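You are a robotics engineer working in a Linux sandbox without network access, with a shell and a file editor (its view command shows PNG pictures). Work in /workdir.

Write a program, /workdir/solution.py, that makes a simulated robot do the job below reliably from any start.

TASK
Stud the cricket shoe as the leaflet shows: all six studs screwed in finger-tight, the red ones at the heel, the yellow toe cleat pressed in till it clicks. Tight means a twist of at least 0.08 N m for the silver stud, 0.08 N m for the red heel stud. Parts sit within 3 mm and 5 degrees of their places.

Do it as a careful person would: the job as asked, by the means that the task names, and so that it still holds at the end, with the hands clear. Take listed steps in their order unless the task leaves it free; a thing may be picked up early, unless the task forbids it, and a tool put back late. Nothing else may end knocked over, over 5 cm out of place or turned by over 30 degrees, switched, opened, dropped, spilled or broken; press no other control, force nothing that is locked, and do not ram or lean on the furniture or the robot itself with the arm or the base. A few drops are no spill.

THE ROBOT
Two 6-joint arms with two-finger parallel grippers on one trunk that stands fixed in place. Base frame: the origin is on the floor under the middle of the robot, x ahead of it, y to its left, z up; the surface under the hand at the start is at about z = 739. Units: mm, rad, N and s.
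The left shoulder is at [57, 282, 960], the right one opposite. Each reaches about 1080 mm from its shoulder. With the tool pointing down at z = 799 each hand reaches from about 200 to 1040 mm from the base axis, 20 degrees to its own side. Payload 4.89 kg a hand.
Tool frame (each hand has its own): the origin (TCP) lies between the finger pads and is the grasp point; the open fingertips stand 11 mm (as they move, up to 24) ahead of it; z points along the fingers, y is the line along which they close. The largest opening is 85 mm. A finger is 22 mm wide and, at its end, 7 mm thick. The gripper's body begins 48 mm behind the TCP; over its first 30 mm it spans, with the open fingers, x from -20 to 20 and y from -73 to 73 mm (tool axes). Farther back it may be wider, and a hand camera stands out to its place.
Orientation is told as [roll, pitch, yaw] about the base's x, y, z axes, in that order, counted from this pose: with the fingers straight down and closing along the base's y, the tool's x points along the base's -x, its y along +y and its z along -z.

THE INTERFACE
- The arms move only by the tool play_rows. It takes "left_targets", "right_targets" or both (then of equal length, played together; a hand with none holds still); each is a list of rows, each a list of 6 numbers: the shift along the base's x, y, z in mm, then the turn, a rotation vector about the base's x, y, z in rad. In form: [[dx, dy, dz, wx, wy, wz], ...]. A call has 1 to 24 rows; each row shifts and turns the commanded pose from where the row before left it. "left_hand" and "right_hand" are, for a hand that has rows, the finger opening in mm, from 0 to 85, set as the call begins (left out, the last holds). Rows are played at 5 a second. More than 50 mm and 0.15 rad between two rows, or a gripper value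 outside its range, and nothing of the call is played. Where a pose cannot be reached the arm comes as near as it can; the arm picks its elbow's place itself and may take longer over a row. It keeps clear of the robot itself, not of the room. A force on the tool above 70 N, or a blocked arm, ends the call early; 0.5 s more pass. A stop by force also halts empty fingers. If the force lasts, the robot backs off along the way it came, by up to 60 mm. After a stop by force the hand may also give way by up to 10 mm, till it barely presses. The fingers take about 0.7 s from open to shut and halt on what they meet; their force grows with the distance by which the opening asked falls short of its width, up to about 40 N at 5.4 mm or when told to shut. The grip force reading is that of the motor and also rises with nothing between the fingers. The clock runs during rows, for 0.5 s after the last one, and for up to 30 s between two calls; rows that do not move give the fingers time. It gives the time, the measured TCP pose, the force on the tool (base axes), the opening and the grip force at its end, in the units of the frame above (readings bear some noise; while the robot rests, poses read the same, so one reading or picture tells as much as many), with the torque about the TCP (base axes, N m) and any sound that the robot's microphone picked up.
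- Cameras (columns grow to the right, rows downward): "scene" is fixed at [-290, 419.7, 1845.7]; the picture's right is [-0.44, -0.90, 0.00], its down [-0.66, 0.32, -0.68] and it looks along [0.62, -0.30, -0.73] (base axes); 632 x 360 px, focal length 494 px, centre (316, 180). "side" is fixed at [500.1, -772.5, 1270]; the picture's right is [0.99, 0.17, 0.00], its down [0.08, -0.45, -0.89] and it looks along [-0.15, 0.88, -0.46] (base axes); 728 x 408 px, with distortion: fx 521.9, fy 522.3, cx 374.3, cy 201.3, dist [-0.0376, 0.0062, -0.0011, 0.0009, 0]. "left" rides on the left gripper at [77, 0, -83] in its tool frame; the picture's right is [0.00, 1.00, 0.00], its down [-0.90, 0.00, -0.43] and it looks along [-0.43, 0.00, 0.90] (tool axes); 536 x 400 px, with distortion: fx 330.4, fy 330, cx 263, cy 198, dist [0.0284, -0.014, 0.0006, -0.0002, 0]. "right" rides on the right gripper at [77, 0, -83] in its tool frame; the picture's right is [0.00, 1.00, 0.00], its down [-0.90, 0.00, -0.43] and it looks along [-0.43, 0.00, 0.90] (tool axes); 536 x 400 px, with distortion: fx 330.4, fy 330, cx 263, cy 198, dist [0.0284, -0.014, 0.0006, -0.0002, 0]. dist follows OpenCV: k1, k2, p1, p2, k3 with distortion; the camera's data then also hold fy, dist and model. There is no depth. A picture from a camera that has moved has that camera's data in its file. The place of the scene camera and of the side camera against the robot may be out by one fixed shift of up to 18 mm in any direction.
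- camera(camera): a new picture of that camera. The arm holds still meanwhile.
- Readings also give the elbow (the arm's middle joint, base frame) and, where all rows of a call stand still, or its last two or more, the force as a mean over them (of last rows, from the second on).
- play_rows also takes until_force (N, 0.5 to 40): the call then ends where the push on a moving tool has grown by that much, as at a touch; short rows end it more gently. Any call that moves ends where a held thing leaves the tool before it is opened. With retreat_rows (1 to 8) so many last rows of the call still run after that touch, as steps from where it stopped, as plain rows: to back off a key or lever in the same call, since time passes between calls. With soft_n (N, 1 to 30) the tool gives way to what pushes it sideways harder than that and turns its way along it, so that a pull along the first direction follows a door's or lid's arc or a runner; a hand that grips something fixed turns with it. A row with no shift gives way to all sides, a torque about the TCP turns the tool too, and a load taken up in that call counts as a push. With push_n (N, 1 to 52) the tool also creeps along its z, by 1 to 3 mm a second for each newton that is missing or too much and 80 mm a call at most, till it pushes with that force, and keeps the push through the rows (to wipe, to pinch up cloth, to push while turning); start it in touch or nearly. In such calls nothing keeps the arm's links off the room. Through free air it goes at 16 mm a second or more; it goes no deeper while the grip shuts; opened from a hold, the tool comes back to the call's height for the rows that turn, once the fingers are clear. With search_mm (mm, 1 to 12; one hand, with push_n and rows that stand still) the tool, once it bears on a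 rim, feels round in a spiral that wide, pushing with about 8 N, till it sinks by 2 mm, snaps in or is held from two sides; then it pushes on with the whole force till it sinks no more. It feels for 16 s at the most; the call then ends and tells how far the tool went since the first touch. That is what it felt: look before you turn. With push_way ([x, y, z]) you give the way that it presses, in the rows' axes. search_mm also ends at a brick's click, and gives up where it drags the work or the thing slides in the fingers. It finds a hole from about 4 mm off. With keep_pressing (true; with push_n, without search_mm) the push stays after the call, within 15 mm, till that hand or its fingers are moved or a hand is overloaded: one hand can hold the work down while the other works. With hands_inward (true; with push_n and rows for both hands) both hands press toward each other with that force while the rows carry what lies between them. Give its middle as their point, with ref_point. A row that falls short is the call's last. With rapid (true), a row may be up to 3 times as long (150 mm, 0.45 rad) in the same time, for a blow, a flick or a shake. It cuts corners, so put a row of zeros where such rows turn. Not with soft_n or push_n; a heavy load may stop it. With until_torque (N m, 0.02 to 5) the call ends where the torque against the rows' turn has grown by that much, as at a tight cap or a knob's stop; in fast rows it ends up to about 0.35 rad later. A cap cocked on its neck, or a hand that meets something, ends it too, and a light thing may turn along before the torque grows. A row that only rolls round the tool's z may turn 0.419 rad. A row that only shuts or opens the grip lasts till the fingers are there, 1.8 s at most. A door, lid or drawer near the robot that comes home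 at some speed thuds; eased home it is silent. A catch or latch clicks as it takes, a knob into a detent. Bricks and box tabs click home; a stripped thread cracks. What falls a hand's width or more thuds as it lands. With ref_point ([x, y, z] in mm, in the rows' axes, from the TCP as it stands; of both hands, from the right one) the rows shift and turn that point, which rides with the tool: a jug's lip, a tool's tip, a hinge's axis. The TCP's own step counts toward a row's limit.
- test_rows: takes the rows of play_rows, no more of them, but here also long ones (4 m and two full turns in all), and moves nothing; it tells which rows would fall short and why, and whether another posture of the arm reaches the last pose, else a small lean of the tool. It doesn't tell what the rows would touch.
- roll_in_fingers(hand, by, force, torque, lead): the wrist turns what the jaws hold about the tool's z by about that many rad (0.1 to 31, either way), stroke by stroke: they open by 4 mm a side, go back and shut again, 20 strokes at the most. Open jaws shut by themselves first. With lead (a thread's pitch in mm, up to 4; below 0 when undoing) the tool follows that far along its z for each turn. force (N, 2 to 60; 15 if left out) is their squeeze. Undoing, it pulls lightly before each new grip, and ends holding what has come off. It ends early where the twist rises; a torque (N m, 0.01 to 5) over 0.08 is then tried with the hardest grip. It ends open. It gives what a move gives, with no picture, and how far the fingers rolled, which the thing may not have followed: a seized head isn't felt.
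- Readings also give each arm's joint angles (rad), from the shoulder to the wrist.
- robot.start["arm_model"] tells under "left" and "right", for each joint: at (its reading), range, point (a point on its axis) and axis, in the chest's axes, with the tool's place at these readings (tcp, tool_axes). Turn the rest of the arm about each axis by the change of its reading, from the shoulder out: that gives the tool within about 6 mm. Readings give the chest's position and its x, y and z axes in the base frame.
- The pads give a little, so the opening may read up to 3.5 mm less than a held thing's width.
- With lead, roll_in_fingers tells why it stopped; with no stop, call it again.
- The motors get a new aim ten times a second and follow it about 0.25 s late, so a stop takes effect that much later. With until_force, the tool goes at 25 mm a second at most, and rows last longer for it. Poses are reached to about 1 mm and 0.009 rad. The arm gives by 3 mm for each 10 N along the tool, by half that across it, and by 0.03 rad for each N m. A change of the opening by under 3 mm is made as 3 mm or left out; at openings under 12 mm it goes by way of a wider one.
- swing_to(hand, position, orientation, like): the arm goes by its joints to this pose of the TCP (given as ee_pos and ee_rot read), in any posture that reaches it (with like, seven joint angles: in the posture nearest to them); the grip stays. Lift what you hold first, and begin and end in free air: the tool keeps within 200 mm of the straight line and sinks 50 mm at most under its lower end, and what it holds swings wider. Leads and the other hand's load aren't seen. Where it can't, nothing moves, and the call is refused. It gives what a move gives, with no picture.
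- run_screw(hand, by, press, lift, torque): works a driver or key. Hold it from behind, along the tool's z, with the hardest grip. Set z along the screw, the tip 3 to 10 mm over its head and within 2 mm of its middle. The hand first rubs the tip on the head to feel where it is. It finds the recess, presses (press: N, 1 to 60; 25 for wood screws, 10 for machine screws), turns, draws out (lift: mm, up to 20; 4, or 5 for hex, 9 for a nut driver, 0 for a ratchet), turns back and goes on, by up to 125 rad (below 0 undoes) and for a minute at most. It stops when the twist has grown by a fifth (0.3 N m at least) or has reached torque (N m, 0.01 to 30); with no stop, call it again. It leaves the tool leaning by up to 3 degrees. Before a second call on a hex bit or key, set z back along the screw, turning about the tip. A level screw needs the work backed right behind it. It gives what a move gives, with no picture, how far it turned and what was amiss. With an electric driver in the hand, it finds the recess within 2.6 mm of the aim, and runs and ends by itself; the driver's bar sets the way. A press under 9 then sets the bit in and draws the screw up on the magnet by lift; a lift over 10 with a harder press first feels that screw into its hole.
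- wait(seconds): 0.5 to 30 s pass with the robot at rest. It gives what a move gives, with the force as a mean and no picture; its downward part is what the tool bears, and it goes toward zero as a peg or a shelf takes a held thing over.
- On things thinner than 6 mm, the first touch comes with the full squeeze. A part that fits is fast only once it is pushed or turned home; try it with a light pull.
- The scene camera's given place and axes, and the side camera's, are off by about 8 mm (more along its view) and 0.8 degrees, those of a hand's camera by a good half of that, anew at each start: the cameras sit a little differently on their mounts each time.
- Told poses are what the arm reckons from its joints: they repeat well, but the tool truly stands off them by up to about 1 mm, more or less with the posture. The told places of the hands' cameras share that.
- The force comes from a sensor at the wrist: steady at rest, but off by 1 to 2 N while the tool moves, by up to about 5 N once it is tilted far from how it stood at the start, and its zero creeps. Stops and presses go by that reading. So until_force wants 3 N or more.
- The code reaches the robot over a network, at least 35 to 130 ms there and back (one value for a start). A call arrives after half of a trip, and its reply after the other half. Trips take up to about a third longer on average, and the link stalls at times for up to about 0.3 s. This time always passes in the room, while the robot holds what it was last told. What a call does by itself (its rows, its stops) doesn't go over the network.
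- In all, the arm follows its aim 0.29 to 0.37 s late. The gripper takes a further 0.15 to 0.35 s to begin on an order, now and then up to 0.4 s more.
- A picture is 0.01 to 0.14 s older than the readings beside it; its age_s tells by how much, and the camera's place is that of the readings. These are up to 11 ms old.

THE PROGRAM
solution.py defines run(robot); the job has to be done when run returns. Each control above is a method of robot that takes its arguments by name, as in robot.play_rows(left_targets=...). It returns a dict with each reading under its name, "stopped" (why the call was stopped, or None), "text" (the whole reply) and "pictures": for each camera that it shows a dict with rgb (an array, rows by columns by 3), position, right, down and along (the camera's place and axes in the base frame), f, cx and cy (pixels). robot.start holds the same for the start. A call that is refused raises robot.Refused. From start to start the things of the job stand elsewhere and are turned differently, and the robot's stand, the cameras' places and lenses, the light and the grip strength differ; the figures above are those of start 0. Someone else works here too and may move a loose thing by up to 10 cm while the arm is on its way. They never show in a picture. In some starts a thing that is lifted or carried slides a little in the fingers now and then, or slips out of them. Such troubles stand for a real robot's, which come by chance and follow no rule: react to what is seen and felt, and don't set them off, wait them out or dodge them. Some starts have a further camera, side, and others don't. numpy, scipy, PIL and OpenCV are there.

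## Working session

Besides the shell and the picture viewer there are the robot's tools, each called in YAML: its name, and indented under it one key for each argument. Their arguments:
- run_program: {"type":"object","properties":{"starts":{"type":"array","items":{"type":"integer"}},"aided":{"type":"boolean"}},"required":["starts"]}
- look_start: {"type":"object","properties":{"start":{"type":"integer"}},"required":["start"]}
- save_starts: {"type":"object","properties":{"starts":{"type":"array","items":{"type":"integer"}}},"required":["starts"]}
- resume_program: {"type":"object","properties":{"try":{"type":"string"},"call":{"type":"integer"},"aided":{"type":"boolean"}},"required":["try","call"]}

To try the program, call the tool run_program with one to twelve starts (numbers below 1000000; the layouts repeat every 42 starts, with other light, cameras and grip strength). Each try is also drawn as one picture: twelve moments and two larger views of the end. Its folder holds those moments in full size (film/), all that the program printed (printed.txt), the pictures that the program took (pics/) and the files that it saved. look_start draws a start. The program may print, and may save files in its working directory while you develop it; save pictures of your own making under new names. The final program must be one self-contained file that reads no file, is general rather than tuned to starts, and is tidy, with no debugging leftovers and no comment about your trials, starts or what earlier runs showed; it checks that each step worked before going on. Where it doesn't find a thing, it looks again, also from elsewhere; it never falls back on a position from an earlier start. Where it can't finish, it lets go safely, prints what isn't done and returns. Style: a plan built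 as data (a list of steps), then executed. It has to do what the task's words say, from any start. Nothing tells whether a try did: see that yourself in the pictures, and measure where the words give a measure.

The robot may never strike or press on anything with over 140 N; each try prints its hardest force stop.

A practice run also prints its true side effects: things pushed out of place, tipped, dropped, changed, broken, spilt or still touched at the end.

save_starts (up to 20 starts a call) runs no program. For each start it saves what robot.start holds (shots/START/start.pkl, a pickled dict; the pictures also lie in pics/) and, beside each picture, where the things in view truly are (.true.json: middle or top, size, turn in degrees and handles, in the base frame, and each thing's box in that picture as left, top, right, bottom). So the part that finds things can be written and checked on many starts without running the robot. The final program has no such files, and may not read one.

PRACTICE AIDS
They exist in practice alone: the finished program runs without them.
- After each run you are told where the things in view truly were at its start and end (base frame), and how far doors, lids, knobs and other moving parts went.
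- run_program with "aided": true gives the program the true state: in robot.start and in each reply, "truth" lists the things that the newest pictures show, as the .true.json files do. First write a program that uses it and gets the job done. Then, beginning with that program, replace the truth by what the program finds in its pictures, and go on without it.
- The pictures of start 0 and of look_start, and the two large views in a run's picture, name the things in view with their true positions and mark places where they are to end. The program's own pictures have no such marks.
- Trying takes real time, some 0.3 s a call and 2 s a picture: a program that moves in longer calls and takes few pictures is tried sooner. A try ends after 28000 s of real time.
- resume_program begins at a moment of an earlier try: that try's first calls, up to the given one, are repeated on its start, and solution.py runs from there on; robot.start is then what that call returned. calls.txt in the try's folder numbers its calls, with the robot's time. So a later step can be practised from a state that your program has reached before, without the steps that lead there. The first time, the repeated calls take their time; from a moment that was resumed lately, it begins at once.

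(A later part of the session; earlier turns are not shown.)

```bash
cd /workdir && cat src/b_world.py
```

```text
# ---------------------------------------------------------------- what is in the way

class Field:
    """Distance to the filled cells of a grid."""

    def __init__(self, corner, step, filled):
        self.corner, self.step = np.asarray(corner, float), step
        self.table = (ndimage.distance_transform_edt(~filled) * step).astype(np.float32)

    def __call__(self, points):
        cells = np.rint((points - self.corner) / self.step).astype(int)
        inside = np.clip(cells, 0, np.array(self.table.shape) - 1)
        above = np.maximum(cells[..., 2] - inside[..., 2], 0) * self.step
        return self.table[inside[..., 0], inside[..., 1], inside[..., 2]] + above


def shoe_field():
    x, y, z = np.ogrid[-260:230:2.5, -160:160:2.5, 0:280:2.5]
    wide, narrow, underside = (np.interp(x, SHOE_SECTIONS[:, 0], column, -1, -1) for column in SHOE_SECTIONS.T[1:])
    half_width = narrow + (wide - narrow) * np.sin(np.pi / 2 * ramp(z, underside, SHOE_WELT))
    filled = (np.abs(y) <= half_width) & (z >= underside) & (z <= SOCKET_HEIGHT - 4)
    post = (np.hypot(x - STAND_POST, y) < np.interp(z, (12, 26), (29, 18))) & (z < 70)
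    return Field((-260, -160, 0), 2.5, filled | post)


@dataclass(eq=False)
class Part:
    """A stud or cleat. Its frame lies at its waist, with z toward the head and x across two flats."""
    kind: str
    frame: np.ndarray
    failures: int = 0
    left_at: tuple = ()     # the frames at which it has been put down

    @property
    def centre(self):
        return place_of(self.frame)

    @property
    def axis(self):
        return self.frame[:3, 2]

    @property
    def tilt(self):
        return np.arccos(np.clip(self.axis[2], -1, 1))


class World:
    """What is known of the table and the things on it."""

    def __init__(self):
        self.shoe = None            # the shoe's frame
        self.shoe_field = shoe_field()
        self.clutter = None         # Field of the things that don't belong to the job
        self.table_edge = None      # a frame on the table's front edge, y pointing inward
        self.blocks = []            # (frame, size)
        self.parts = []             # loose studs and cleats
        self.fitted = {}            # socket name: part
        self.empty_places = []      # where a part seemed to be and a close look showed none
        self.caution = 1.0          # scales the margins that are kept to the things

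    @property
    def table_z(self):
        return ROUGH_TABLE_Z + 15 if self.shoe is None else self.shoe[2, 3]

    def boxes(self):
        middle, size = STAND_PLATE
        return [(self.shoe @ pose((*middle, 0)), size)] + self.blocks

    def knows(self, spot, skip=None):
        """Whether a spot in the pictures is one of the known loose parts."""
        return any(part is not skip and norm(part.centre - spot.centre) < 14 for part in self.parts)

    def note(self, spots):
        """Takes spots for loose parts; those where nothing was found before count as doubtful."""
        for spot in spots:
            if not self.knows(spot):
                spot.failures = sum(norm(place - spot.centre) < 20 for place in self.empty_places)
                self.parts.append(spot)

    def room(self, points, skip=None):
        """Distance from points to the things on the table, less a margin that suits each."""
        if self.clutter is None:
            return np.where(points[..., 0] > 180, points[..., 2] - self.table_z - TALLEST_THING, 1e3)
        local = within(self.shoe, points)
        room = np.minimum(self.shoe_field(local) - 5 * self.caution, self.clutter(local) - 12 * self.caution)
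        for frame, size in self.boxes():
            room = np.minimum(room, box_distance(frame, size, points) - 1)
        for part in (*self.parts, *self.fitted.values()):
            if part is not skip:
                room = np.minimum(room, norm(points - part.centre) - 8 - 5 * self.caution)
        return room

    def in_sight(self, eyes, target):
        """Whether the lines from the eyes to a target are free."""
        if self.shoe is None:
            return np.ones(len(eyes), bool)
        points = target + unit(eyes - target)[:, None] * np.arange(12, 260, 6.0)[:, None]
        local = within(self.shoe, points)
        room = self.shoe_field(local) - 9
        if self.clutter is not None:
            room = np.minimum(room, self.clutter(local) - 1)
        for frame, size in self.boxes():
            room = np.minimum(room, box_distance(frame, size, points) - 4)
        return np.all((room > 0) | (norm(points - target) > norm(eyes - target)[:, None]), axis=1)


# ---------------------------------------------------------------- moving an arm

ROW_SHIFT, ROW_TURN = 42.0, 0.14
LIFT, BACK_OFF = 8.0, 35.0      # a hand leaves a place upward, then backward
BRUSH = 0.5                     # how far fingertips may be aimed into the table; the arm yields
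OTHER = {"left": "right", "right": "left"}


def rest_pose(side):
    return pose(np.array([390.0, -500.0, 1200.0]) * mirror(side), FINGERS_DOWN)


def backed(tools, far=BACK_OFF):
    return shifted(tools, UP * LIFT - far * tools[..., :3, 2])


def lean_and_spin(tool):
    lean = swing(-UP, tool[:3, 2])
    rest = turn(lean).T @ tool[:3, :3] @ FINGERS_DOWN
    return lean, np.arctan2(rest[1, 0], rest[0, 0])


def leaning(lean, spin):
    return turn(lean) @ turn(np.multiply.outer(spin, UP)) @ FINGERS_DOWN


def rows_between(starts, ends):
    return np.concatenate([place_of(ends) - place_of(starts), turn_between(starts, ends)], axis=-1)


def moved(start, rows):
    return pose(place_of(start) + rows[..., :3], turn(rows[..., 3:]) @ start[:3, :3])


def nearest_on(way, tool):
    """The pose on a way that lies nearest to a tool pose."""
    scale = np.repeat([1, 100], 3)
    rows, rests = rows_between(way[:-1], way[1:]) * scale, rows_between(way[:-1], tool) * scale
    done = rows * np.clip(dot(rests, rows) / (dot(rows, rows) + 1e-9), 0, 1)[:, None]
    row = norm(rests - done).argmin()
    return moved(way[row], done[row] / scale)


class Body:
    """The link to the robot, with its latest readings and what it has heard."""

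    def __init__(self, robot):
        self.robot, self.readings, self.sounds = robot, robot.start, ""

    def call(self, control, **arguments):
        try:
            reply = getattr(self.robot, control)(**arguments)
        except self.robot.Refused as refusal:
            raise Trouble(f"{control} was refused: {refusal}") from refusal
        if "left_ee_pos" in reply:
            self.readings = reply
        self.sounds += str(reply.get("heard", ""))
        return reply

    def tool(self, side):
        axes = Rotation.from_euler("xyz", self.readings[f"{side}_ee_rot"]).as_matrix() @ FINGERS_DOWN
        return pose(self.readings[f"{side}_ee_pos"], axes)


class Arm:
    def __init__(self, body, world, side):
        self.body, self.world, self.side = body, world, side
        self.mount_error = np.eye(4)    # where the camera truly sits, in its told frame
        self.shoe = None                # the shoe's frame as this arm reckons it
        self.table_colour = None        # as this hand's camera sees it
        self.aim = self.tool            # the commanded pose, from which the next row counts
        self.is_down = False            # whether the fingertips are down at the table or a socket
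        self.load = None                # the part between the fingers, in the tool's frame
        self.random = np.random.default_rng(1)

    @property
    def tool(self):
        return self.body.tool(self.side)

    @property
    def opening(self):
        return self.reading("gripper_width")

    def reading(self, name):
        return np.asarray(self.body.readings[f"{self.side}_{name}"], float)

    # What can be reached.

    def at_ease(self, tools):
        """Whether poses are reached with some travel left in every joint."""
        joints, _, reachable = solve_arm(self.side, tools)
        return reachable & np.all(np.abs(joints[..., None] - JOINT_RANGE).min(axis=-1) > JOINT_RESERVE, axis=-1)

    def effort(self, tools, start=None):
        """Roughly how many seconds the way to each pose takes."""
        start = self.tool if start is None else start
        change = solve_arm(self.side, tools)[0] - solve_arm(self.side, start)[0]
        return 0.2 * np.maximum(np.abs(change).max(axis=-1) / ROW_TURN,
                                norm(place_of(tools) - place_of(start)) / ROW_SHIFT)

    def room(self, tools, opening, skip=None, fingertips=True):
        """The least room that hand and arm have at each pose, once the other arm is parked."""
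        shape = hand_shape(opening)
        return self.room_for(shape if fingertips else shape[shape[:, 3] > 0], tools, rest_pose(OTHER[self.side]), skip)

    def room_now(self, tools):
        """The same as things stand, with what the hand holds."""
        shape = hand_shape(self.opening)
        shape = np.vstack([shape, (*self.load.centre, 13)]) if self.load else shape
        return self.room_for(shape, tools, self.body.tool(OTHER[self.side]))

    def room_for(self, shape, tools, idle, skip=None):
        result = np.full(len(tools), -1e3)
        _, links, reachable = solve_arm(self.side, tools)
        centres = np.concatenate([apply(tools[reachable], shape[:, :3]), links[reachable, :6]], axis=1)
        radii = np.r_[shape[:, 3], LINK_RADII[:6]]
        room = self.world.room(centres, skip) - radii
        over_table = centres[..., 2] - self.world.table_z - radii
        room = np.minimum(room, np.where(radii > 0, over_table - 0.12 * radii, (over_table + BRUSH + 0.9) * 30))
        bulky = radii > 20
        own = self.room_to_robot(centres[:, bulky], links[reachable], idle) - radii[bulky]
        result[reachable] = np.minimum(room.min(axis=1), own.min(axis=1))
        return result

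    def room_to_robot(self, centres, links, idle):
        """Distance from balls of the hand, followed by six of the arm, to the rest of the robot."""
        balls = np.vstack([solve_arm(OTHER[self.side], idle)[1], apply(idle, [(0, 0, -30), (0, 0, -120)])])
        room = (norm(centres[:, :, None] - balls) - np.r_[LINK_RADII, 80, 100] - 25).min(axis=2)
        for frame, size in TRUNK:
            room = np.minimum(room, box_distance(frame, size, centres) - 15)
        to_links = norm(centres[:, :, None] - links[:, None]) - LINK_RADII
        room = np.minimum(room, to_links[:, :, 9] - 10)
        room[:, :-3] = np.minimum(room[:, :-3], to_links[:, :-3, 8] - 5)
        room[:, :-6] = np.minimum(room[:, :-6], to_links[:, :-6, 3:6].min(axis=2))
        return room

    # Finding a way.

    def leg(self, start, end, needed):
        """Row poses of a straight way between two poses, slow where it is tight; None if it is blocked."""
        (lean0, spin0), (lean1, spin1) = lean_and_spin(start), lean_and_spin(end)
        short = wrap(spin1 - spin0)
        for spin in (short, short - np.copysign(2 * np.pi, short)):
            rows = int(np.ceil(max(norm(place_of(end) - place_of(start)) / ROW_SHIFT,
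                                   np.hypot(norm(lean1 - lean0), spin) / ROW_TURN, 1)))
            while True:
                t = np.linspace(0, 1, 3 * rows + 1)
                poses = pose(place_of(start) + np.outer(t, place_of(end) - place_of(start)),
                             leaning(lean0 + np.outer(t, lean1 - lean0), spin0 + t * spin))
                if norm(turn_between(poses[:-3:3], poses[3::3])).max() <= ROW_TURN + 0.005:
                    break
                rows += 1
            joints = solve_arm(self.side, poses)[0]
            if np.abs(np.diff(joints, axis=0)).max() < 0.3:
                room = self.room_now(poses[1:-1])
                if np.all(room >= needed(poses[1:-1])):
                    return list(poses[(np.arange(len(poses)) % 3 == 0) | np.r_[False, room < 16, False]][1:])
        return None

    def route(self, goal, margin):
        """Row poses of a free way to the goal, the quickest through scattered way points; or None."""
        start = self.aim
        ends = np.array([start, goal])
        tight = np.maximum(self.room_now(ends), -20) - 1.5

        def needed(poses):
            away = norm(place_of(poses)[:, None] - place_of(ends))
            return np.minimum((tight + away * margin / 180).min(axis=1), margin)

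        direct = self.leg(start, goal, needed)
        if direct and self.fall_risk(ends).max() < 1.5:
            return direct
        scattered = [self.way_points(start, goal)] + ([self.low_points(start, goal)] if self.load else [])
        nodes = np.concatenate([ends] + [points[self.room_now(points) >= needed(points)][:70] for points in scattered])
        time = self.effort(nodes[:, None], nodes[None]) + 0.4
        time += norm(place_of(nodes)[:, None] - place_of(nodes)) / 400
        cost = time * (1 + np.add.outer(self.fall_risk(nodes), self.fall_risk(nodes)))
        ways, queue = {0: []}, [(cost[0, n] + time[n, 1], cost[0, n], n, 0) for n in range(1, len(nodes))]
        heapq.heapify(queue)
        while queue:
            _, spent, node, previous = heapq.heappop(queue)
            leg = None if node in ways else self.leg(nodes[previous], nodes[node], needed)
            if leg and node == 1:
                return ways[previous] + leg
            if leg:
                ways[node] = ways[previous] + leg + leg[-1:]
                for following in set(range(len(nodes))) - set(ways):
                    total = spent + cost[node, following]
                    heapq.heappush(queue, (total + time[following, 1], total, following, node))
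        return None

    def fall_risk(self, tools):
        """A weight for carrying a part high up or near the table's edge, where a fall would lose it."""
        if not self.load:
            return np.zeros(len(tools))
        _, inward, height = within(self.world.table_edge, place_of(tools @ self.load.frame)).T
        return 4 * ramp(height, 50, 200) + 10 * ramp(inward, 70, 0)

    def low_points(self, start, goal):
        points = self.way_points(start, goal)
        points[:, 2, 3] = min(start[2, 3], goal[2, 3]) + 12
        return pose(place_of(points), self.random.permutation(points)[:, :3, :3])

    def way_points(self, start, goal, count=240):
        (lean0, spin0), (lean1, spin1) = lean_and_spin(start), lean_and_spin(goal)
        random = self.random
        t = np.clip(random.uniform(-0.5, 1.5, (count, 1)), 0, 1)
        wild = random.uniform(0, 1, (count, 1)) ** 2
        places = place_of(start) + t * (place_of(goal) - place_of(start))
        places += np.outer(random.uniform(0, 280, count), UP)
        places += wild * random.uniform((-260, -160, 0), (120, 160, 100), (count, 3))
        leans = (lean0 + t * (lean1 - lean0)) * (1 - wild)
        spins = np.where(t[:, 0] < 0.5, spin0, spin1) + wild[:, 0] * random.uniform(-1.5, 1.5, count)
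        backed = [shifted(end, way * far) for end in (start, goal)
                  for way in (UP, -end[:3, 2]) for far in (50, 120, 200)]
        return np.concatenate([backed, pose(places, leaning(leans, spins))])

    # Moving.

    def follow(self, poses, **options):
        """Moves through poses, one to a row; tells whether a force or torque that was asked for stopped it."""
        for first in range(0, len(poses), 24):
            way = np.array([self.aim, *poses[first:first + 24]])
            way[:, :3, 3] = place_of(way).round(1)      # the robot takes shifts in tenths of a mm
            options[f"{self.side}_targets"] = rows_between(way[:-1], way[1:]).tolist()
            stopped = self.body.call("play_rows", **options)["stopped"]
            if stopped:
                self.aim = nearest_on(way, self.tool) if "row's line" in stopped else self.tool
                if "asked" not in stopped:
                    raise Trouble(f"the {self.side} hand was stopped: {stopped}")
                return True
            self.aim = way[-1]
        return False

    def grip(self, opening):
        self.follow([self.aim], **{f"{self.side}_hand": float(opening)})
        return self.opening

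    def travel(self, goal):
        way = self.route(goal, 22.0) or self.route(goal, 10.0) or self.route(goal, 2.0)
        if not way:
            raise Trouble(f"the {self.side} hand has no free way")
        self.follow(way + [goal])
        if norm(place_of(self.tool) - place_of(goal)) > 4:
            self.aim = self.tool
            raise Trouble(f"the {self.side} hand did not get to its aim")
        self.aim = moved(self.aim, 0.25 * rows_between(self.aim, self.tool))   # keeps the reckoning from drifting

    def glide(self, goal, step=12.0, **options):
        """A straight move in rows of the given length."""
        row = rows_between(self.aim, goal)
        count = int(np.ceil(max(norm(row[:3]) / step, norm(row[3:]) / ROW_TURN, 1)))
        return self.follow([*moved(self.aim, np.outer(np.arange(1, count + 1) / count, row)), goal], **options)

    def come_down(self, goal, beyond=0.0):
        """Goes to just over a goal and feels its way down; tells whether it touched something."""
        self.is_down = True
        if self.glide(shifted(goal, UP * LIFT), until_force=6):
            raise Trouble(f"the {self.side} hand met something on its way in")
        return self.glide(shifted(goal, -UP * beyond), 0.8, until_force=3.5)

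    def withdraw(self):
        self.follow([shifted(self.aim, UP * 2)] + [backed(self.aim, BACK_OFF * k / 3) for k in (0, 0, 1, 2, 3)])
        self.is_down = False

    def release(self):
        """Lets go of the part, notes where it was left, and backs off."""
        part = self.load
        self.grip(np.ptp(apply(part.frame, part_outline(part.kind))[:, 1]) + 9)
        self.load, part.frame = None, self.tool @ part.frame
        self.withdraw()

    def feel(self, point):
        """The torque on the resting tool about the upright through a point, as a mean of some readings."""
        samples = []
        for _ in range(3):
            self.body.call("wait", seconds=0.5)
            lever = (place_of(self.tool) - point) / 1000
            samples.append(self.reading("torque")[2] + np.cross(lever, self.reading("mean force"))[2])
        return np.mean(samples)

    def look(self):
        view = View(self.body.call("camera", camera=self.side)["pictures"][self.side], self.tool, self.opening)
        view.frame = view.told @ self.mount_error
        return view

    def look_from(self, tools, cost):
        """Looks from one of the poses that cost least; gives its index and the view."""
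        if not len(tools):
            raise Trouble(f"the {self.side} hand has nowhere to look from")
        best = np.argmin(cost + self.random.uniform(0, 0.15, len(tools)))
        self.travel(tools[best])
        return best, self.look()

    def park(self):
        if norm(place_of(self.tool) - place_of(rest_pose(self.side))) > 10:
            self.travel(rest_pose(self.side))

    def viewpoints(self, target, distances, steepest=0.9):
        """Free tool poses from which the camera sees the target, and the directions of view."""
        slant, bearing, roll, distance = grid(np.arange(0.08, steepest, 0.19), np.arange(12) * np.pi / 6,
                                              np.arange(12) * np.pi / 6, distances).T
        axes = leaning(slant[:, None] * heading(bearing), roll)
        sight = axes[:, :, 2]
        cameras = pose(target - sight * distance[:, None], axes @ turn((-0.1, 0, 0)))
        tools = cameras @ np.linalg.inv(CAMERA_MOUNT)
        room = self.room(tools, self.opening)
        good = self.at_ease(tools) & self.world.in_sight(place_of(cameras), target)
        good &= room > (30 if np.sum(good & (room > 30)) > 60 else 15)
        return tools[good], sight[good]
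```

```bash
cd /workdir && cat src/f_plan.py src/g_fasten.py
```

```text
# ---------------------------------------------------------------- choosing how to move a part

LEANS = np.radians(np.linspace(-63, 63, 37))    # of the hand, about the line along which it closes
ASIDES = np.linspace(-6, 6, 49)                 # of the part, from the middle of the pads
YAWS = np.arange(72) * np.pi / 36
SEATED = 6.0                                    # height of a fitted part's waist over its socket
STROKE_OPENING = 25.0

# tool: the pose that takes the part. carried, rested: the poses of tool and part when the part
# has been put down on the origin.
Grasp = namedtuple("Grasp", "cost tool width lean carried rested")
# At a socket, the hand can turn clockwise from the yaw `start` by `span`.
Stroke = namedtuple("Stroke", "cost start span")
Pick = namedtuple("Pick", "cost arm grasp opening")
Move = namedtuple("Move", "pick frame")
Sweep = namedtuple("Sweep", "cost arm start shift")


def fingertips_on(point, axes):
    """Tool poses with these axes that lay the lowest edge of the shut fingertips on a point."""
    edge = PAD * np.clip(-10 * axes[..., 2, :1], -1, 1)
    return pose(point - edge * axes[..., 0] - TIP * axes[..., 2], axes)


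def grasps(part, closing, new_axis, leans=LEANS, asides=ASIDES, on_flats=False):
    """Ways to take a part with the fingers closing along a line, and put it down with a new axis."""
    axes = part.frame[:3, :3]
    righting = turn(swing(part.axis, new_axis))
    righting = turn(UP * np.arctan2(*(righting @ closing)[:2])) @ righting
    heights = np.array([waist_height(part.kind, axes), waist_height(part.kind, righting @ axes)])
    rested = pose(UP * heights[1], righting @ axes)
    heights[1] = SEATED + 1 if on_flats else heights[1]
    extent = part_outline(part.kind) @ (closing @ axes)
    middle = part.centre + closing * (extent.max() + extent.min()) / 2
    aside, depth = grid(asides, np.arange(-0.5, 4.6, 0.25)).T
    hand = hand_shape(STROKE_OPENING)
    hand = hand[hand[:, 3] > 0] - (0, 0, TIP, 0)
    for lean in leans:
        put_axes = turn((0, lean, 0)) @ FINGERS_DOWN
        pick_axes = righting.T @ put_axes
        x, y, z = -np.array([pick_axes[2], put_axes[2]]).T[..., None]
        gap = (heights[:, None] - PAD * abs(x) + aside * x - 20 * abs(y) - depth * z).min(axis=0)
        deepest = np.clip(4.5 * np.cos(lean) - 4.7 * abs(np.sin(lean)) - 1.5, 0, 2.5) if on_flats else 4.5
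        quality = np.minimum(depth, 3.5) - 0.15 * abs(aside) + 0.3 * np.minimum(gap, 3)
        quality[(gap < (0.9 if on_flats else -BRUSH)) | (depth > deepest)] = -np.inf
        best = quality.argmax()
        if np.isfinite(quality[best]) and np.all(-np.hstack([x, y, z]) @ hand[:, :3].T > hand[:, 3] - 1):
            tool = pose(middle - pick_axes @ (aside[best], 0, TIP - depth[best]), pick_axes)
            cost = 8 * np.sum((1 - z) ** 2) - quality[best] + 12 * abs(closing @ part.axis)
            yield Grasp(cost, tool, np.ptp(extent), lean, rested @ np.linalg.inv(part.frame) @ tool, rested)


def lines_across(part):
    """Directions in which the fingers can close across a part's body."""
    around = heading(YAWS[::12 if SHAPES[part.kind].threaded else 4]) @ part.frame[:3, :3].T
    level = unit(np.cross(UP, part.axis))
    return [line for line in around if abs(line[2]) < 0.2] + ([level, -level] if np.sin(part.tilt) > 0.2 else [])


def standing_grasps(part):
    return [grasp for line in lines_across(part) for grasp in grasps(part, line, UP)]


def shifting_grasps(part, further_lines=()):
    """Grasps from any side that put a part down just as it lay."""
    lines = [*heading(YAWS[::3] + np.arctan2(part.axis[1], part.axis[0])), *further_lines]
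    return [grasp for line, aside in product(lines, (0, -6.5, 6.5))
            for grasp in grasps(part, line, part.axis, LEANS[::3], [aside])]


def laying_grasps(part):
    """Grasps that put a part down on its side if its head points downward, else just as it lay."""
    lying = SHAPES[part.kind].resting_tilts[2]
    if part.tilt < lying + 0.1:
        return shifting_grasps(part)
    return [grasp for line in lines_across(part) for sign in (1, -1)
            for grasp in grasps(part, line, turn(sign * lying * line) @ UP, LEANS[::2])]


def longest_stroke(arm, seat, lean, threaded):
    """The longest turn, in whole flats of a stud, that a leaning hand can make around a socket."""
    tools = yawed(seat, YAWS) @ pose(axes=turn((0, lean, 0)) @ FINGERS_DOWN) @ pose(UP * (1 - TIP))
    good = arm.at_ease(tools) & arm.at_ease(shifted(tools, UP * 35))
    good[good] = arm.room(tools[good], STROKE_OPENING, fingertips=False) > 4
    runs = np.cumprod([np.roll(good, k) for k in range(len(good))], axis=0).sum(axis=0)
    free = (runs.max() - 1) * YAWS[1]
    span = (runs.max() - 1) // 12 * np.pi / 3 if threaded else 0.0
    if free < (1.04 if threaded else 0.5):
        return Stroke(np.inf, 0, 0)
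    return Stroke(30 * abs(lean) + (8 / span if threaded else 2 / free), YAWS[runs.argmax()] - (free - span) / 2, span)


def cramp(arm, tools, opening, skip):
    """A cost for lack of room on the way in to each pose; infinite where there is none."""
    room = np.where(arm.at_ease(tools) & arm.at_ease(backed(tools)), 20.0, -1)
    for poses in (tools, backed(tools, 0), backed(tools, BACK_OFF / 2), backed(tools)):
        good = room > 0
        room[good] = np.minimum(room[good], arm.room(poses[good], opening, skip))
    return np.where(room > 0, 30 / (np.abs(room) + 3), np.inf)


def open_ground(world, near, skip=None):
    """Free spots on the table that lie apart; first those with room around them and near a place."""
    spots = apply(world.shoe, grid(range(-300, 301, 15), range(-240, -79, 15), [0]))
    room, inward = world.room(spots + UP * 10, skip), within(world.table_edge, spots)[:, 1]
    cost = norm(spots - near) / 12 - np.minimum(room, 55) - 0.4 * np.minimum(inward, 130)
    cost[(room < 24) | (inward < 45)] = np.inf
    while np.isfinite(cost.min()):
        spot = spots[cost.argmin()]
        cost[norm(spots - spot) < 35] = np.inf
        yield spot


def placings(pick, spot, skip=None):
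    """Frames on a spot at which the picked part can be left, the best first."""
    frames = yawed(spot, YAWS[::3])
    tools = frames @ pick.grasp.carried
    cost = cramp(pick.arm, tools, pick.grasp.width + 12, skip) + 0.5 * pick.arm.effort(tools, pick.grasp.tool)
    return frames[np.argsort(cost)[:np.isfinite(cost).sum()]] @ pick.grasp.rested


def resting_place(world, pick, near):
    for spot in open_ground(world, near):
        for frame in placings(pick, spot):
            return frame
    raise Trouble("there is no room to put the part down")


class Planner:
    """Finds the next move that brings a part closer to being fitted in one socket."""

    def __init__(self, world, arms, socket, kind):
        self.world, self.arms = world, arms
        seat = socket_mouth(world.shoe, socket) + UP * SEATED
        strokes = {(arm, lean): longest_stroke(arm, seat, lean, SHAPES[kind].threaded)
                   for arm in arms for lean in LEANS[abs(LEANS) < 0.85]}
        least = min(stroke.cost for stroke in strokes.values())
        self.strokes = {key: stroke for key, stroke in strokes.items() if stroke.cost < least + 9}

    def picks(self, part, options):
        """The grasps that each hand has room for, the best first. Failures shake up the order."""
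        result = []
        for arm, gap, width in product(self.arms, (5.0, 2.5), {round(grasp.width) for grasp in options}):
            group = [grasp for grasp in options if round(grasp.width) == width]
            costs = cramp(arm, np.array([grasp.tool for grasp in group]), width + 2 * gap, part)
            costs += arm.random.uniform(0, 3 * part.failures, len(group)) - gap
            result += [Pick(grasp.cost + cost, arm, grasp, width + 2 * gap)
                       for grasp, cost in zip(group, costs) if np.isfinite(cost)]
        return sorted(result, key=lambda pick: pick.cost)

    def fitting_pick(self, part, frame):
        """The best pick, if any, from which the part, lying at a frame, goes straight into the socket."""
        there, leans = Part(part.kind, frame), {lean for _, lean in self.strokes}
        if there.tilt > 0.8:
            return None
        options = [grasp for line in lines_across(there) for grasp in grasps(there, line, UP, leans, on_flats=True)]
        picks = [pick for pick in self.picks(part, options) if (pick.arm, pick.grasp.lean) in self.strokes]
        return min(picks, key=lambda pick: pick.cost + self.strokes[pick.arm, pick.grasp.lean].cost, default=None)

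    def restaging(self, part, picks, useful, tries):
        """A Move with one of the picks that leaves the part at a useful frame; or None."""
        def times_tried(option):
            spot, pick = option
            return sum(norm((place_of(frame) - spot)[:2]) < 30 and abs(frame[2, 2] - pick.grasp.rested[2, 2]) < 0.2
                       for frame in part.left_at)

        picks = [pick for arm in self.arms for pick in [pick for pick in picks if pick.arm is arm][:5:2]]
        picks.sort(key=lambda pick: pick.cost)
        for spot, pick in sorted(product(open_ground(self.world, part.centre, part), picks), key=times_tried):
            for frame in placings(pick, spot, part)[:tries]:
                if useful(part, frame):
                    return Move(pick, frame)
        return None

    def standing_move(self, part, frame):
        """Stands the part, which lies at a frame, where it can be picked for fitting."""
        return self.restaging(part, self.picks(part, standing_grasps(Part(part.kind, frame))), self.fitting_pick, 2)

    def laying_move(self, part):
        """Lays the part where it can be stood up, even if it rolls a little."""
        def roomy(part, frame):
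            return all(self.standing_move(part, pose(place_of(frame), turn(yaw * UP) @ frame[:3, :3]))
                       for yaw in (0, -0.3, 0.3))
        return self.restaging(part, self.picks(part, laying_grasps(part)), roomy, 24)

    def clearing_move(self, part):
        """Gets the part out of a tight place, however it lies, with no smaller margins than that takes."""
        walls = [sign * frame[:3, k] for frame, _ in self.world.boxes() for k in (0, 1) for sign in (1, -1)]
        options = shifting_grasps(part, walls)
        for self.world.caution in (1.0, 0.5, 0.1):
            picks = self.picks(part, options)
            if picks:
                break
        self.world.caution = 1.0
        return self.restaging(part, picks, lambda _, frame: norm(place_of(frame) - part.centre) > 30, 1)

    def sweep(self, part):
        """A way to push the part into the open with the shut fingers, along with its neighbours; or None."""
        world = self.world
        wall, _ = min(world.boxes(), key=lambda box: box_distance(*box, part.centre))
        bearing, behind, aside, lean, spin = grid(YAWS[::9], (22, 32, 44), (-6, 0, 6), LEANS[::6], YAWS[::18]).T
        lanes = pose(part.centre, wall[:3, :3]) @ yawed((0, 0, 0), bearing)
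        starts = lanes @ fingertips_on(np.c_[-behind, aside, np.full(len(lanes), -3)],
                                       turn(np.outer(spin, UP)) @ leaning(np.outer(lean, (0, 1, 0)), 0))
        shifts = lanes[:, :3, 0] * (behind[:, None] + 8)
        ahead = apply(lanes, [(far, 0, 0) for far in (6, 15, 25, 40, 55)])
        room = [cramp(arm, starts, 0, None) for arm in self.arms]
        loose, world.parts = world.parts, []
        freedom = np.minimum(world.room(ahead), within(world.table_edge, ahead)[..., 1] - 15)
        sweeps = []
        for arm, cost in zip(self.arms, room):
            cost += 20 * abs(lean) + 0.1 * behind - np.interp(freedom, (-10, 6, 30), (-100, 0, 20)).mean(axis=1)
            cost += arm.random.uniform(0, 2 + 3 * part.failures, len(cost))
            for share in (0.25, 0.5, 0.75, 1):
                good = np.isfinite(cost)
                cost[good] += cramp(arm, shifted(starts, share * shifts)[good], 0, None) / 4
            sweeps.append(Sweep(cost.min(), arm, starts[cost.argmin()], shifts[cost.argmin()]))
        world.parts = loose
        return min((sweep for sweep in sweeps if sweep.cost < 70), key=lambda sweep: sweep.cost, default=None)


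# ---------------------------------------------------------------- screwing and pressing

LEAD = 0.8 / (2 * np.pi)    # how far a stud sinks for each rad
THREAD_ANGLE = 12 * np.pi   # a stud is home after about so much
TIGHT = 0.13                # N m: the twist that is asked for, with a margin
SEATING_TWIST = 0.21        # N m: more than the drag of the thread's last stretch
HARDEST_PRESS = 55.0        # N


class Screwing:
    """Turns the held stud, whose stem stands in its socket, clockwise till it is tight."""

    def __init__(self, arm, mouth, span, height):
        self.arm, self.span = arm, span
        self.height = height    # of the tool over the tip of the stem, with the hold as planned
        self.mouth = mouth + (place_of(arm.tool @ arm.load.frame) - mouth) * (0.5, 0.5, 0)
        self.start = pose(np.r_[arm.tool[:2, 3], arm.aim[2, 3]] - self.mouth, arm.aim[:3, :3])
        self.earlier = 0.0      # how far the stud was turned before this stroke

    @property
    def angle(self):
        """How far the hand is turned from the start of its stroke."""
        return (0.3 - turn_between(self.start, self.arm.aim)[2]) % (2 * np.pi) - 0.3

    @property
    def turned(self):
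        return self.earlier + self.angle

    @property
    def quick(self):
        """The turn in a row while the thread runs free; less where a leaning hand swings wide."""
        return 0.4 - 0.4 * norm(self.start[:2, 2])

    def turn(self, by, step, **options):
        angles = self.angle + np.linspace(0, by, int(abs(by) / step) + 2)[1:]
        sunk = LEAD * np.clip(self.earlier + angles, self.turned, THREAD_ANGLE + 2)
        return self.arm.follow(yawed(self.mouth - np.outer(sunk, UP), -angles) @ self.start,
                               rapid=step > ROW_TURN, **options)

    def shut(self):
        if self.arm.grip(0) < EMPTY:
            raise Trouble("the stud is gone from its socket")

    def reach_back(self):
        """Lets go, turns back by whole flats and takes hold again."""
        back = (self.angle + 0.05) // (np.pi / 3) * np.pi / 3
        self.arm.grip(STROKE_OPENING)
        self.turn(-back, self.quick)
        self.earlier += back
        self.shut()

    def mend_hold(self):
        """Takes hold anew, lower down, if the stud has slid toward the fingertips or out of them."""
        slid = self.arm.tool[2, 3] - (self.mouth[2] + self.height - LEAD * self.turned)
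        if slid > 1.5 or not EMPTY < self.arm.opening < STROKE_OPENING - 4:
            self.start[2, 3] = min(self.start[2, 3], self.height)
            self.reach_back()

    def holds(self):
        """Tries with a light pull whether the thread has taken."""
        arm, aim = self.arm, self.arm.aim
        arm.follow([aim] * 2)
        force, height = arm.reading("mean force")[2], arm.tool[2, 3]
        arm.follow([shifted(aim, UP * (height - aim[2, 3] + lift)) for lift in (0, 1, 2, 3, 3, 3, 3)])
        pull, rise = force - arm.reading("mean force")[2], arm.tool[2, 3] - height
        arm.glide(aim, 1.5)
        return pull > 3.5 and rise < 0.8

    def twist(self):
        """Gives the stud a last nudge and lets go; measures the twist that this takes off the wrist."""
        self.turn(0.03, 0.05)
        held = self.arm.feel(self.mouth)
        self.arm.grip(STROKE_OPENING)
        return held - self.arm.feel(self.mouth)

    def begin(self):
        """Starts the thread; where it doesn't take, turns back and bears down a little more."""
        for _ in range(4):
            self.mend_hold()
            self.turn(min(self.span, 2 * np.pi / 3) - self.angle, 0.12, until_torque=0.2)
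            if self.arm.opening > EMPTY:
                if self.holds():
                    return
                self.turn(-self.angle, 0.12)
                self.start[2, 3] -= 0.6
        raise Trouble("the stud's thread did not take")

    def finish(self):
        while self.turned < 1.5 * THREAD_ANGLE:
            self.mend_hold()
            if self.angle > self.span - 0.04:
                self.reach_back()
            free = THREAD_ANGLE - 1.0 - self.turned
            by, step = (free, self.quick) if free > 0.1 else (np.inf, 0.04)
            if self.turn(min(self.span - self.angle, by), step, until_torque=0.15):
                if self.twist() > (TIGHT if self.turned > THREAD_ANGLE + 0.15 else SEATING_TWIST):
                    return self.arm.release()
                self.shut()
        raise Trouble("the stud does not get tight")


class Pressing:
    """Presses the held cleat, whose stem stands in its socket, home."""

    def __init__(self, arm, mouth):
        self.arm, self.mouth = arm, mouth
        arm.body.sounds = ""

    @property
    def clicked(self):
        return any(sound in self.arm.body.sounds for sound in ("snap", "click"))

    def begin(self):
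        """Pushes the stem in as far as it goes easily, and lets go."""
        arm, aim = self.arm, self.arm.aim
        arm.glide(shifted(aim, -2 * UP), 1.0)
        sunk = WAIST - (place_of(arm.tool @ arm.load.frame) - self.mouth)[2]
        arm.glide(shifted(aim, UP), 1.0)
        if sunk < 1.5 and not self.clicked:
            raise Trouble("the cleat's stem is not in its socket")
        arm.release()

    def finish(self):
        """Pushes straight down on the cleat with the shut fingertips, harder and harder till it clicks."""
        arm = self.arm
        touch = fingertips_on(self.mouth + UP * (SHAPES["yellow"].pieces[-1, 1] - WAIST + SEATED), arm.aim[:3, :3])
        arm.grip(0)
        arm.travel(backed(touch))
        free = arm.reading("force")
        arm.come_down(touch, beyond=3)
        for _ in range(20):
            push = arm.reading("force") - free
            arm.glide(shifted(arm.aim, push * (0.15, 0.15, 0) - 2.5 * UP), 1.0)
            if self.clicked and push[2] > 8 or push[2] > HARDEST_PRESS - 8:
                break
        arm.glide(shifted(touch, UP), 2.5)
        arm.withdraw()
        arm.grip(STROKE_OPENING)
        if not self.clicked:
            raise Trouble("the cleat did not click")
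```

```bash
cd /workdir && cat src/h_job.py
```

```text
# ---------------------------------------------------------------- the job

# Overviews of the table: what to look at and from where, in the shoe's frame.
OVERVIEWS = {
    "left": [((0, -140, 10), (0, -220, 430)), ((-240, -130, 10), (-240, -150, 430)),
             ((-220, -110, 10), (-520, -110, 410))],
    "right": [((200, -90, 10), (480, -90, 410)), ((230, -90, 10), (230, -110, 430)),
              ((20, -130, 10), (40, -300, 420))],
}
# Places under, behind and far beside the shoe, of which the overviews show little.
HIDING_PLACES = [(-35, -15, 20), (60, 0, 10), (-165, 0, 10), (130, 70, 10), (-150, 80, 10), (0, 85, 10),
                 (-370, -170, 10), (370, -200, 10)]


class Job:
    def __init__(self, robot):
        self.body, self.world = Body(robot), World()
        self.arms = {side: Arm(self.body, self.world, side) for side in ("left", "right")}
        self.arm = self.arms["left"]    # the working arm
        self.overviews = {}             # arm: its views of the table as it was at first
        self.pick = None                # how the part in the hand was taken
        self.fastening = None           # the Screwing or Pressing of the part that was set in last
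        self.is_part_lost = False
        self.unsearched = []            # hiding places that were not looked at since the last search

    def use(self, arm):
        """Makes one arm the working one and gets the other out of its way."""
        self.arms[OTHER[arm.side]].park()
        self.arm = arm
        return arm

    # Looking.

    def find_shoe(self):
        """Looks for the shoe with a hand's camera, where other pictures hint at it and then all over."""
        hints = [spot_shoe(View(picture)) for picture in self.body.robot.start["pictures"].values()]
        places = [place_of(hint)[:2] for hint in hints if hint is not None][:1]
        for (x, y), arm in product(places + list(product((620, 850, 450), (0, -250, 250))), self.arms.values()):
            tools, sight = arm.viewpoints(np.array([x, y, ROUGH_TABLE_Z + SOCKET_HEIGHT]), (380, 460))
            if len(tools):
                self.world.shoe = spot_shoe(self.use(arm).look_from(tools, arm.effort(tools) + 8 * sight[:, 2])[1])
                if self.world.shoe is not None:
                    return
        raise Trouble("the shoe is not to be seen")

    def calibrate_hand(self, arm):
        """Views the sockets with the hand held in ways that differ as much as they can."""
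        sole = place_of(self.world.shoe) + UP * SOCKET_HEIGHT
        tools, sight = arm.viewpoints(sole, (280, 340, 420))
        cost = 2.5 * sight[:, 2] + norm(place_of(tools @ CAMERA_MOUNT) - sole) / 300
        views, novelty = [], np.full((3, len(tools)), [[1.6], [0.7], [0.6]])
        for _ in range(4):
            best, view = arm.look_from(tools, cost + 0.08 * arm.effort(tools) - (1, 2, 1.5) @ novelty)
            views.append(view)
            novelty = np.minimum(novelty, [norm(way - way[best]) for way in (tools[:, :3, 1], tools[:, :3, 2], sight)])
        arm.mount_error, arm.shoe = calibrate(views, self.world.shoe)
        self.world.shoe = arm.shoe
        return views

    def survey(self, side):
        """Calibrates a hand's camera and takes overviews of that hand's half of the table."""
        arm = self.use(self.arms[side])
        views = self.calibrate_hand(arm)
        for spot, eye in apply(arm.shoe, OVERVIEWS[side]):
            tools, _ = arm.viewpoints(spot, (420, 470, 530))
            if len(tools):
                cost = norm(place_of(tools @ CAMERA_MOUNT) - eye) / 80 - np.abs(tools[:, :3, 1] @ arm.shoe[:3, 0])
                views.append(arm.look_from(tools, cost + 0.1 * arm.effort(tools))[1])
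        arm.table_colour = table_chroma(views, arm.shoe)
        self.overviews[arm] = [interpret(view, arm.table_colour, arm.shoe) for view in views]

    def map_table(self):
        world, views = self.world, sum(self.overviews.values(), [])
        world.blocks = find_blocks(views, world.shoe)
        world.clutter, world.table_edge = map_clutter(views, world)
        world.parts = spot_parts(views, world)

    def search(self):
        """Takes the overviews again, and notes the parts in them that are not known yet."""
        world, views = self.world, []
        for arm in (self.arm, self.arms[OTHER[self.arm.side]]):
            self.use(arm).park()
            arm.grip(WIDEST_OPENING)
            for earlier in self.overviews[arm]:
                arm.travel(earlier.tool)
                views.append(interpret(arm.look(), arm.table_colour, arm.shoe))
        world.note(spot_newcomers(views, sum(self.overviews.values(), []), world) + spot_parts(views, world))
        self.is_part_lost, self.unsearched = False, list(apply(world.shoe, HIDING_PLACES))

    def close_views(self, target, count=3):
        """Close views of a place from directions that lie well apart, by the hand that sees it better."""
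        options = []
        for arm in self.arms.values():
            tools, sight = arm.viewpoints(target, (165, 215, 280, 360), steepest=1.3)
            cost = norm(place_of(tools @ CAMERA_MOUNT) - target) / 60 + np.interp(-sight[:, 2], (0, 0.6, 1), (12, 2, 0))
            if len(tools) >= count:
                overall = np.sort(cost)[:40].mean() + 10 / len(tools) - (arm is self.arm)
                options.append((overall, arm, tools, sight, cost))
        if not options:
            raise Trouble("no hand can get a close view")
        _, arm, tools, sight, cost = min(options, key=lambda option: option[0])
        views = []
        for _ in range(count):
            best, view = self.use(arm).look_from(tools, cost + 0.3 * arm.effort(tools))
            views.append(interpret(view, arm.table_colour, arm.shoe))
            cost = cost + 12 * np.maximum(0.5 - norm(sight - sight[best]), 0)
        return views

    def choose_part(self, kind):
        world = self.world
        is_missing = all(part.kind != kind for part in world.parts)
        if self.is_part_lost or is_missing and not self.unsearched:
            self.search()
        elif is_missing:
            place = self.unsearched.pop(0)
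            world.note(spots_around(self.close_views(place), world, place, 85))
        parts = [part for part in world.parts if part.kind == kind]
        if not parts:
            raise Trouble(f"no loose {kind} part is to be seen")
        return min(parts, key=lambda part: (part.failures, not part.left_at, -world.room(part.centre + UP * 25, part)))

    def measure(self, part):
        """Finds from close by how a loose part lies."""
        world, views = self.world, self.close_views(part.centre)
        spots = [spot for spot in spots_around(views, world, part.centre, 140)
                 if spot.kind == part.kind and not world.knows(spot, part)]
        near = [spot for spot in spots if norm(spot.centre - part.centre) < 20]
        frame, match = fit_part(views, part.kind, (near + [part])[0].centre, world.table_z)
        if match > LEAST_MATCH:
            part.frame = at_rest(Part(part.kind, frame))
            return
        world.empty_places.append(part.centre)
        world.parts.remove(part)
        if not near:
            world.note(spot for spot in spots[:1] if fit_part(views, spot.kind, spot.centre, world.table_z)[1] > 0.18)
        raise Trouble(f"no {part.kind} part is where one was seen")

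    # Handling a part.

    def take(self, pick, part):
        arm, grasp = self.use(pick.arm), pick.grasp
        arm.grip(pick.opening)
        arm.travel(backed(grasp.tool))
        shift, match = track(arm.look(), part, 4.0)
        if match < LEAST_TRACK and part.failures:
            shift = np.zeros(3)     # it is hidden from here, so go by the close views
        elif match < LEAST_TRACK or norm(shift) > 3:
            raise Trouble(f"the {part.kind} part is not seen in front of the fingers")
        goal = shifted(grasp.tool, shift)
        if arm.come_down(goal):
            if norm(place_of(arm.tool) - place_of(goal)) > 3:
                raise Trouble("the fingers met something beside the part")
            arm.glide(shifted(arm.aim, UP * 0.6))
        hold = np.linalg.inv(grasp.carried) @ grasp.rested
        hold[:3:2, 3] = within(arm.tool, part.centre + shift)[::2]
        if arm.grip(0) < EMPTY:
            raise Trouble(f"the fingers missed the {part.kind} part")
        self.world.parts.remove(part)
        part.frame, arm.load, self.pick = hold, part, pick
        arm.withdraw()

    def check_load(self):
        """Looks how the part sits between the fingers; gives the view and whether it is about as planned."""
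        arm, load = self.arm, self.arm.load
        view = arm.look()
        if arm.opening < EMPTY:
            raise Trouble(f"the {load.kind} part has slipped out of the fingers")
        shift, match = track(view, Part(load.kind, arm.tool @ load.frame), 5.0)
        if match > LEAST_TRACK:     # one view gives no depth, but parts slide mostly along the fingers
            load.frame = shifted(load.frame, shift @ arm.tool[:3, :3] * (0.35, 1, 2.2))
        return view, match > LEAST_MATCH and norm(shift) < 3.5

    def put_down(self, frame):
        """Puts the held part on the table so that it lies at a frame."""
        arm = self.arm
        arm.travel(backed(frame @ np.linalg.inv(arm.load.frame)))
        self.check_load()
        arm.come_down(frame @ np.linalg.inv(arm.load.frame), beyond=5)
        self.world.parts.append(arm.load)
        arm.load.left_at += (frame,)
        arm.release()

    def push_out(self, part, sweep):
        """Pushes a part that the fingers can't get around along the table."""
        if not sweep:
            raise Trouble(f"no hand can get at the {part.kind} part")
        arm = self.use(sweep.arm)
        arm.grip(0)
        arm.travel(backed(sweep.start))
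        if arm.come_down(sweep.start):
            raise Trouble("the fingers met something beside the part")
        arm.glide(shifted(arm.aim, sweep.shift), 2.0, until_force=6)
        arm.glide(shifted(arm.aim, -2 * unit(sweep.shift)))
        arm.withdraw()
        arm.grip(STROKE_OPENING)
        self.world.parts = [other for other in self.world.parts if norm(other.centre - part.centre) > 50]
        self.is_part_lost = True

    def offer(self, socket, yaw):
        """Sets the held part's stem in a socket with a light push. Gives the place of the socket's mouth."""
        arm = self.arm
        mouth, axes = socket_mouth(arm.shoe, socket), turn(UP * yaw) @ self.pick.grasp.carried[:3, :3]

        def over(place):
            return pose(place + UP * WAIST - axes @ arm.load.centre, axes)

        arm.travel(shifted(over(mouth), UP * 22 - 14 * axes[:, 0] * (1, 1, 0)))
        view, sits_well = self.check_load()
        if not sits_well and arm.load.failures < 3:
            raise Trouble(f"the {arm.load.kind} part does not sit straight in the fingers")
        free, pixel = arm.reading("force")[2], socket_pixel(view, mouth, 3)
        if pixel is not None:
            eye = place_of(view.frame)
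            mouth = eye + view.rays(pixel)[0] * norm(mouth - eye)
        arm.come_down(over(mouth), beyond=7)
        while arm.reading("force")[2] - free < 1.5:
            if arm.aim[2, 3] < over(mouth)[2, 3] - 9:
                raise Trouble("the part did not touch its socket")
            arm.glide(shifted(arm.aim, -0.7 * UP))
        return mouth

    def free_hand(self):
        """Gets the working hand into free air, and a loose part that it still holds onto the table."""
        arm = self.arm
        if arm.load in self.world.fitted.values():
            arm.release()
        if arm.opening < EMPTY:
            self.is_part_lost |= arm.load is not None
            arm.load = None
        if arm.is_down:
            arm.withdraw()
        if arm.opening < EMPTY:
            arm.grip(STROKE_OPENING)
        if arm.load:
            self.put_down(resting_place(self.world, self.pick, place_of(arm.tool)))

    def pick_for_fitting(self, planner, part):
        """Takes a part with a hold that suits its socket, after as many moves on the table as that needs."""
        for _ in range(5):
            self.measure(part)
            pick = planner.fitting_pick(part, part.frame)
            if pick:
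                return self.take(pick, part)
            move = planner.standing_move(part, part.frame) or planner.laying_move(part) or planner.clearing_move(part)
            if not move:
                self.push_out(part, planner.sweep(part))
                raise Trouble(f"the {part.kind} part had to be pushed out of a corner first")
            self.take(move.pick, part)
            self.put_down(move.frame)
        raise Trouble(f"the {part.kind} part will not stand")

    # Fitting a part.

    def set_in(self, kind, socket):
        self.free_hand()
        planner, part = Planner(self.world, list(self.arms.values()), socket, kind), self.choose_part(kind)
        try:
            self.pick_for_fitting(planner, part)
            stroke = planner.strokes[self.arm, self.pick.grasp.lean]
            mouth = self.offer(socket, stroke.start)
            if SHAPES[kind].threaded:
                self.fastening = Screwing(self.arm, mouth, stroke.span, self.pick.grasp.carried[2, 3])
            else:
                self.fastening = Pressing(self.arm, mouth)
            self.fastening.begin()
        except Trouble:
            part.failures += 1
            raise
        self.world.fitted[socket] = part

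    def fasten(self):
        self.fastening.finish()

    def inspect(self, socket):
        """Looks whether the part sits right down on its socket."""
        part, view = self.world.fitted[socket], self.arm.look()
        for _ in range(3):
            seated = pose(socket_mouth(self.arm.shoe, socket) + UP * SEATED, part.frame[:3, :3])
            shift, match = track(view, Part(part.kind, seated), 5.0)
            if match > LEAST_TRACK and norm(shift) < 2:
                return
            view = self.close_views(place_of(seated) + UP * 10, 2)[-1]
        raise Trouble(f"the {part.kind} part is not seen in its place")

    def clear_hands(self):
        self.free_hand()
        self.use(self.arm).park()
```

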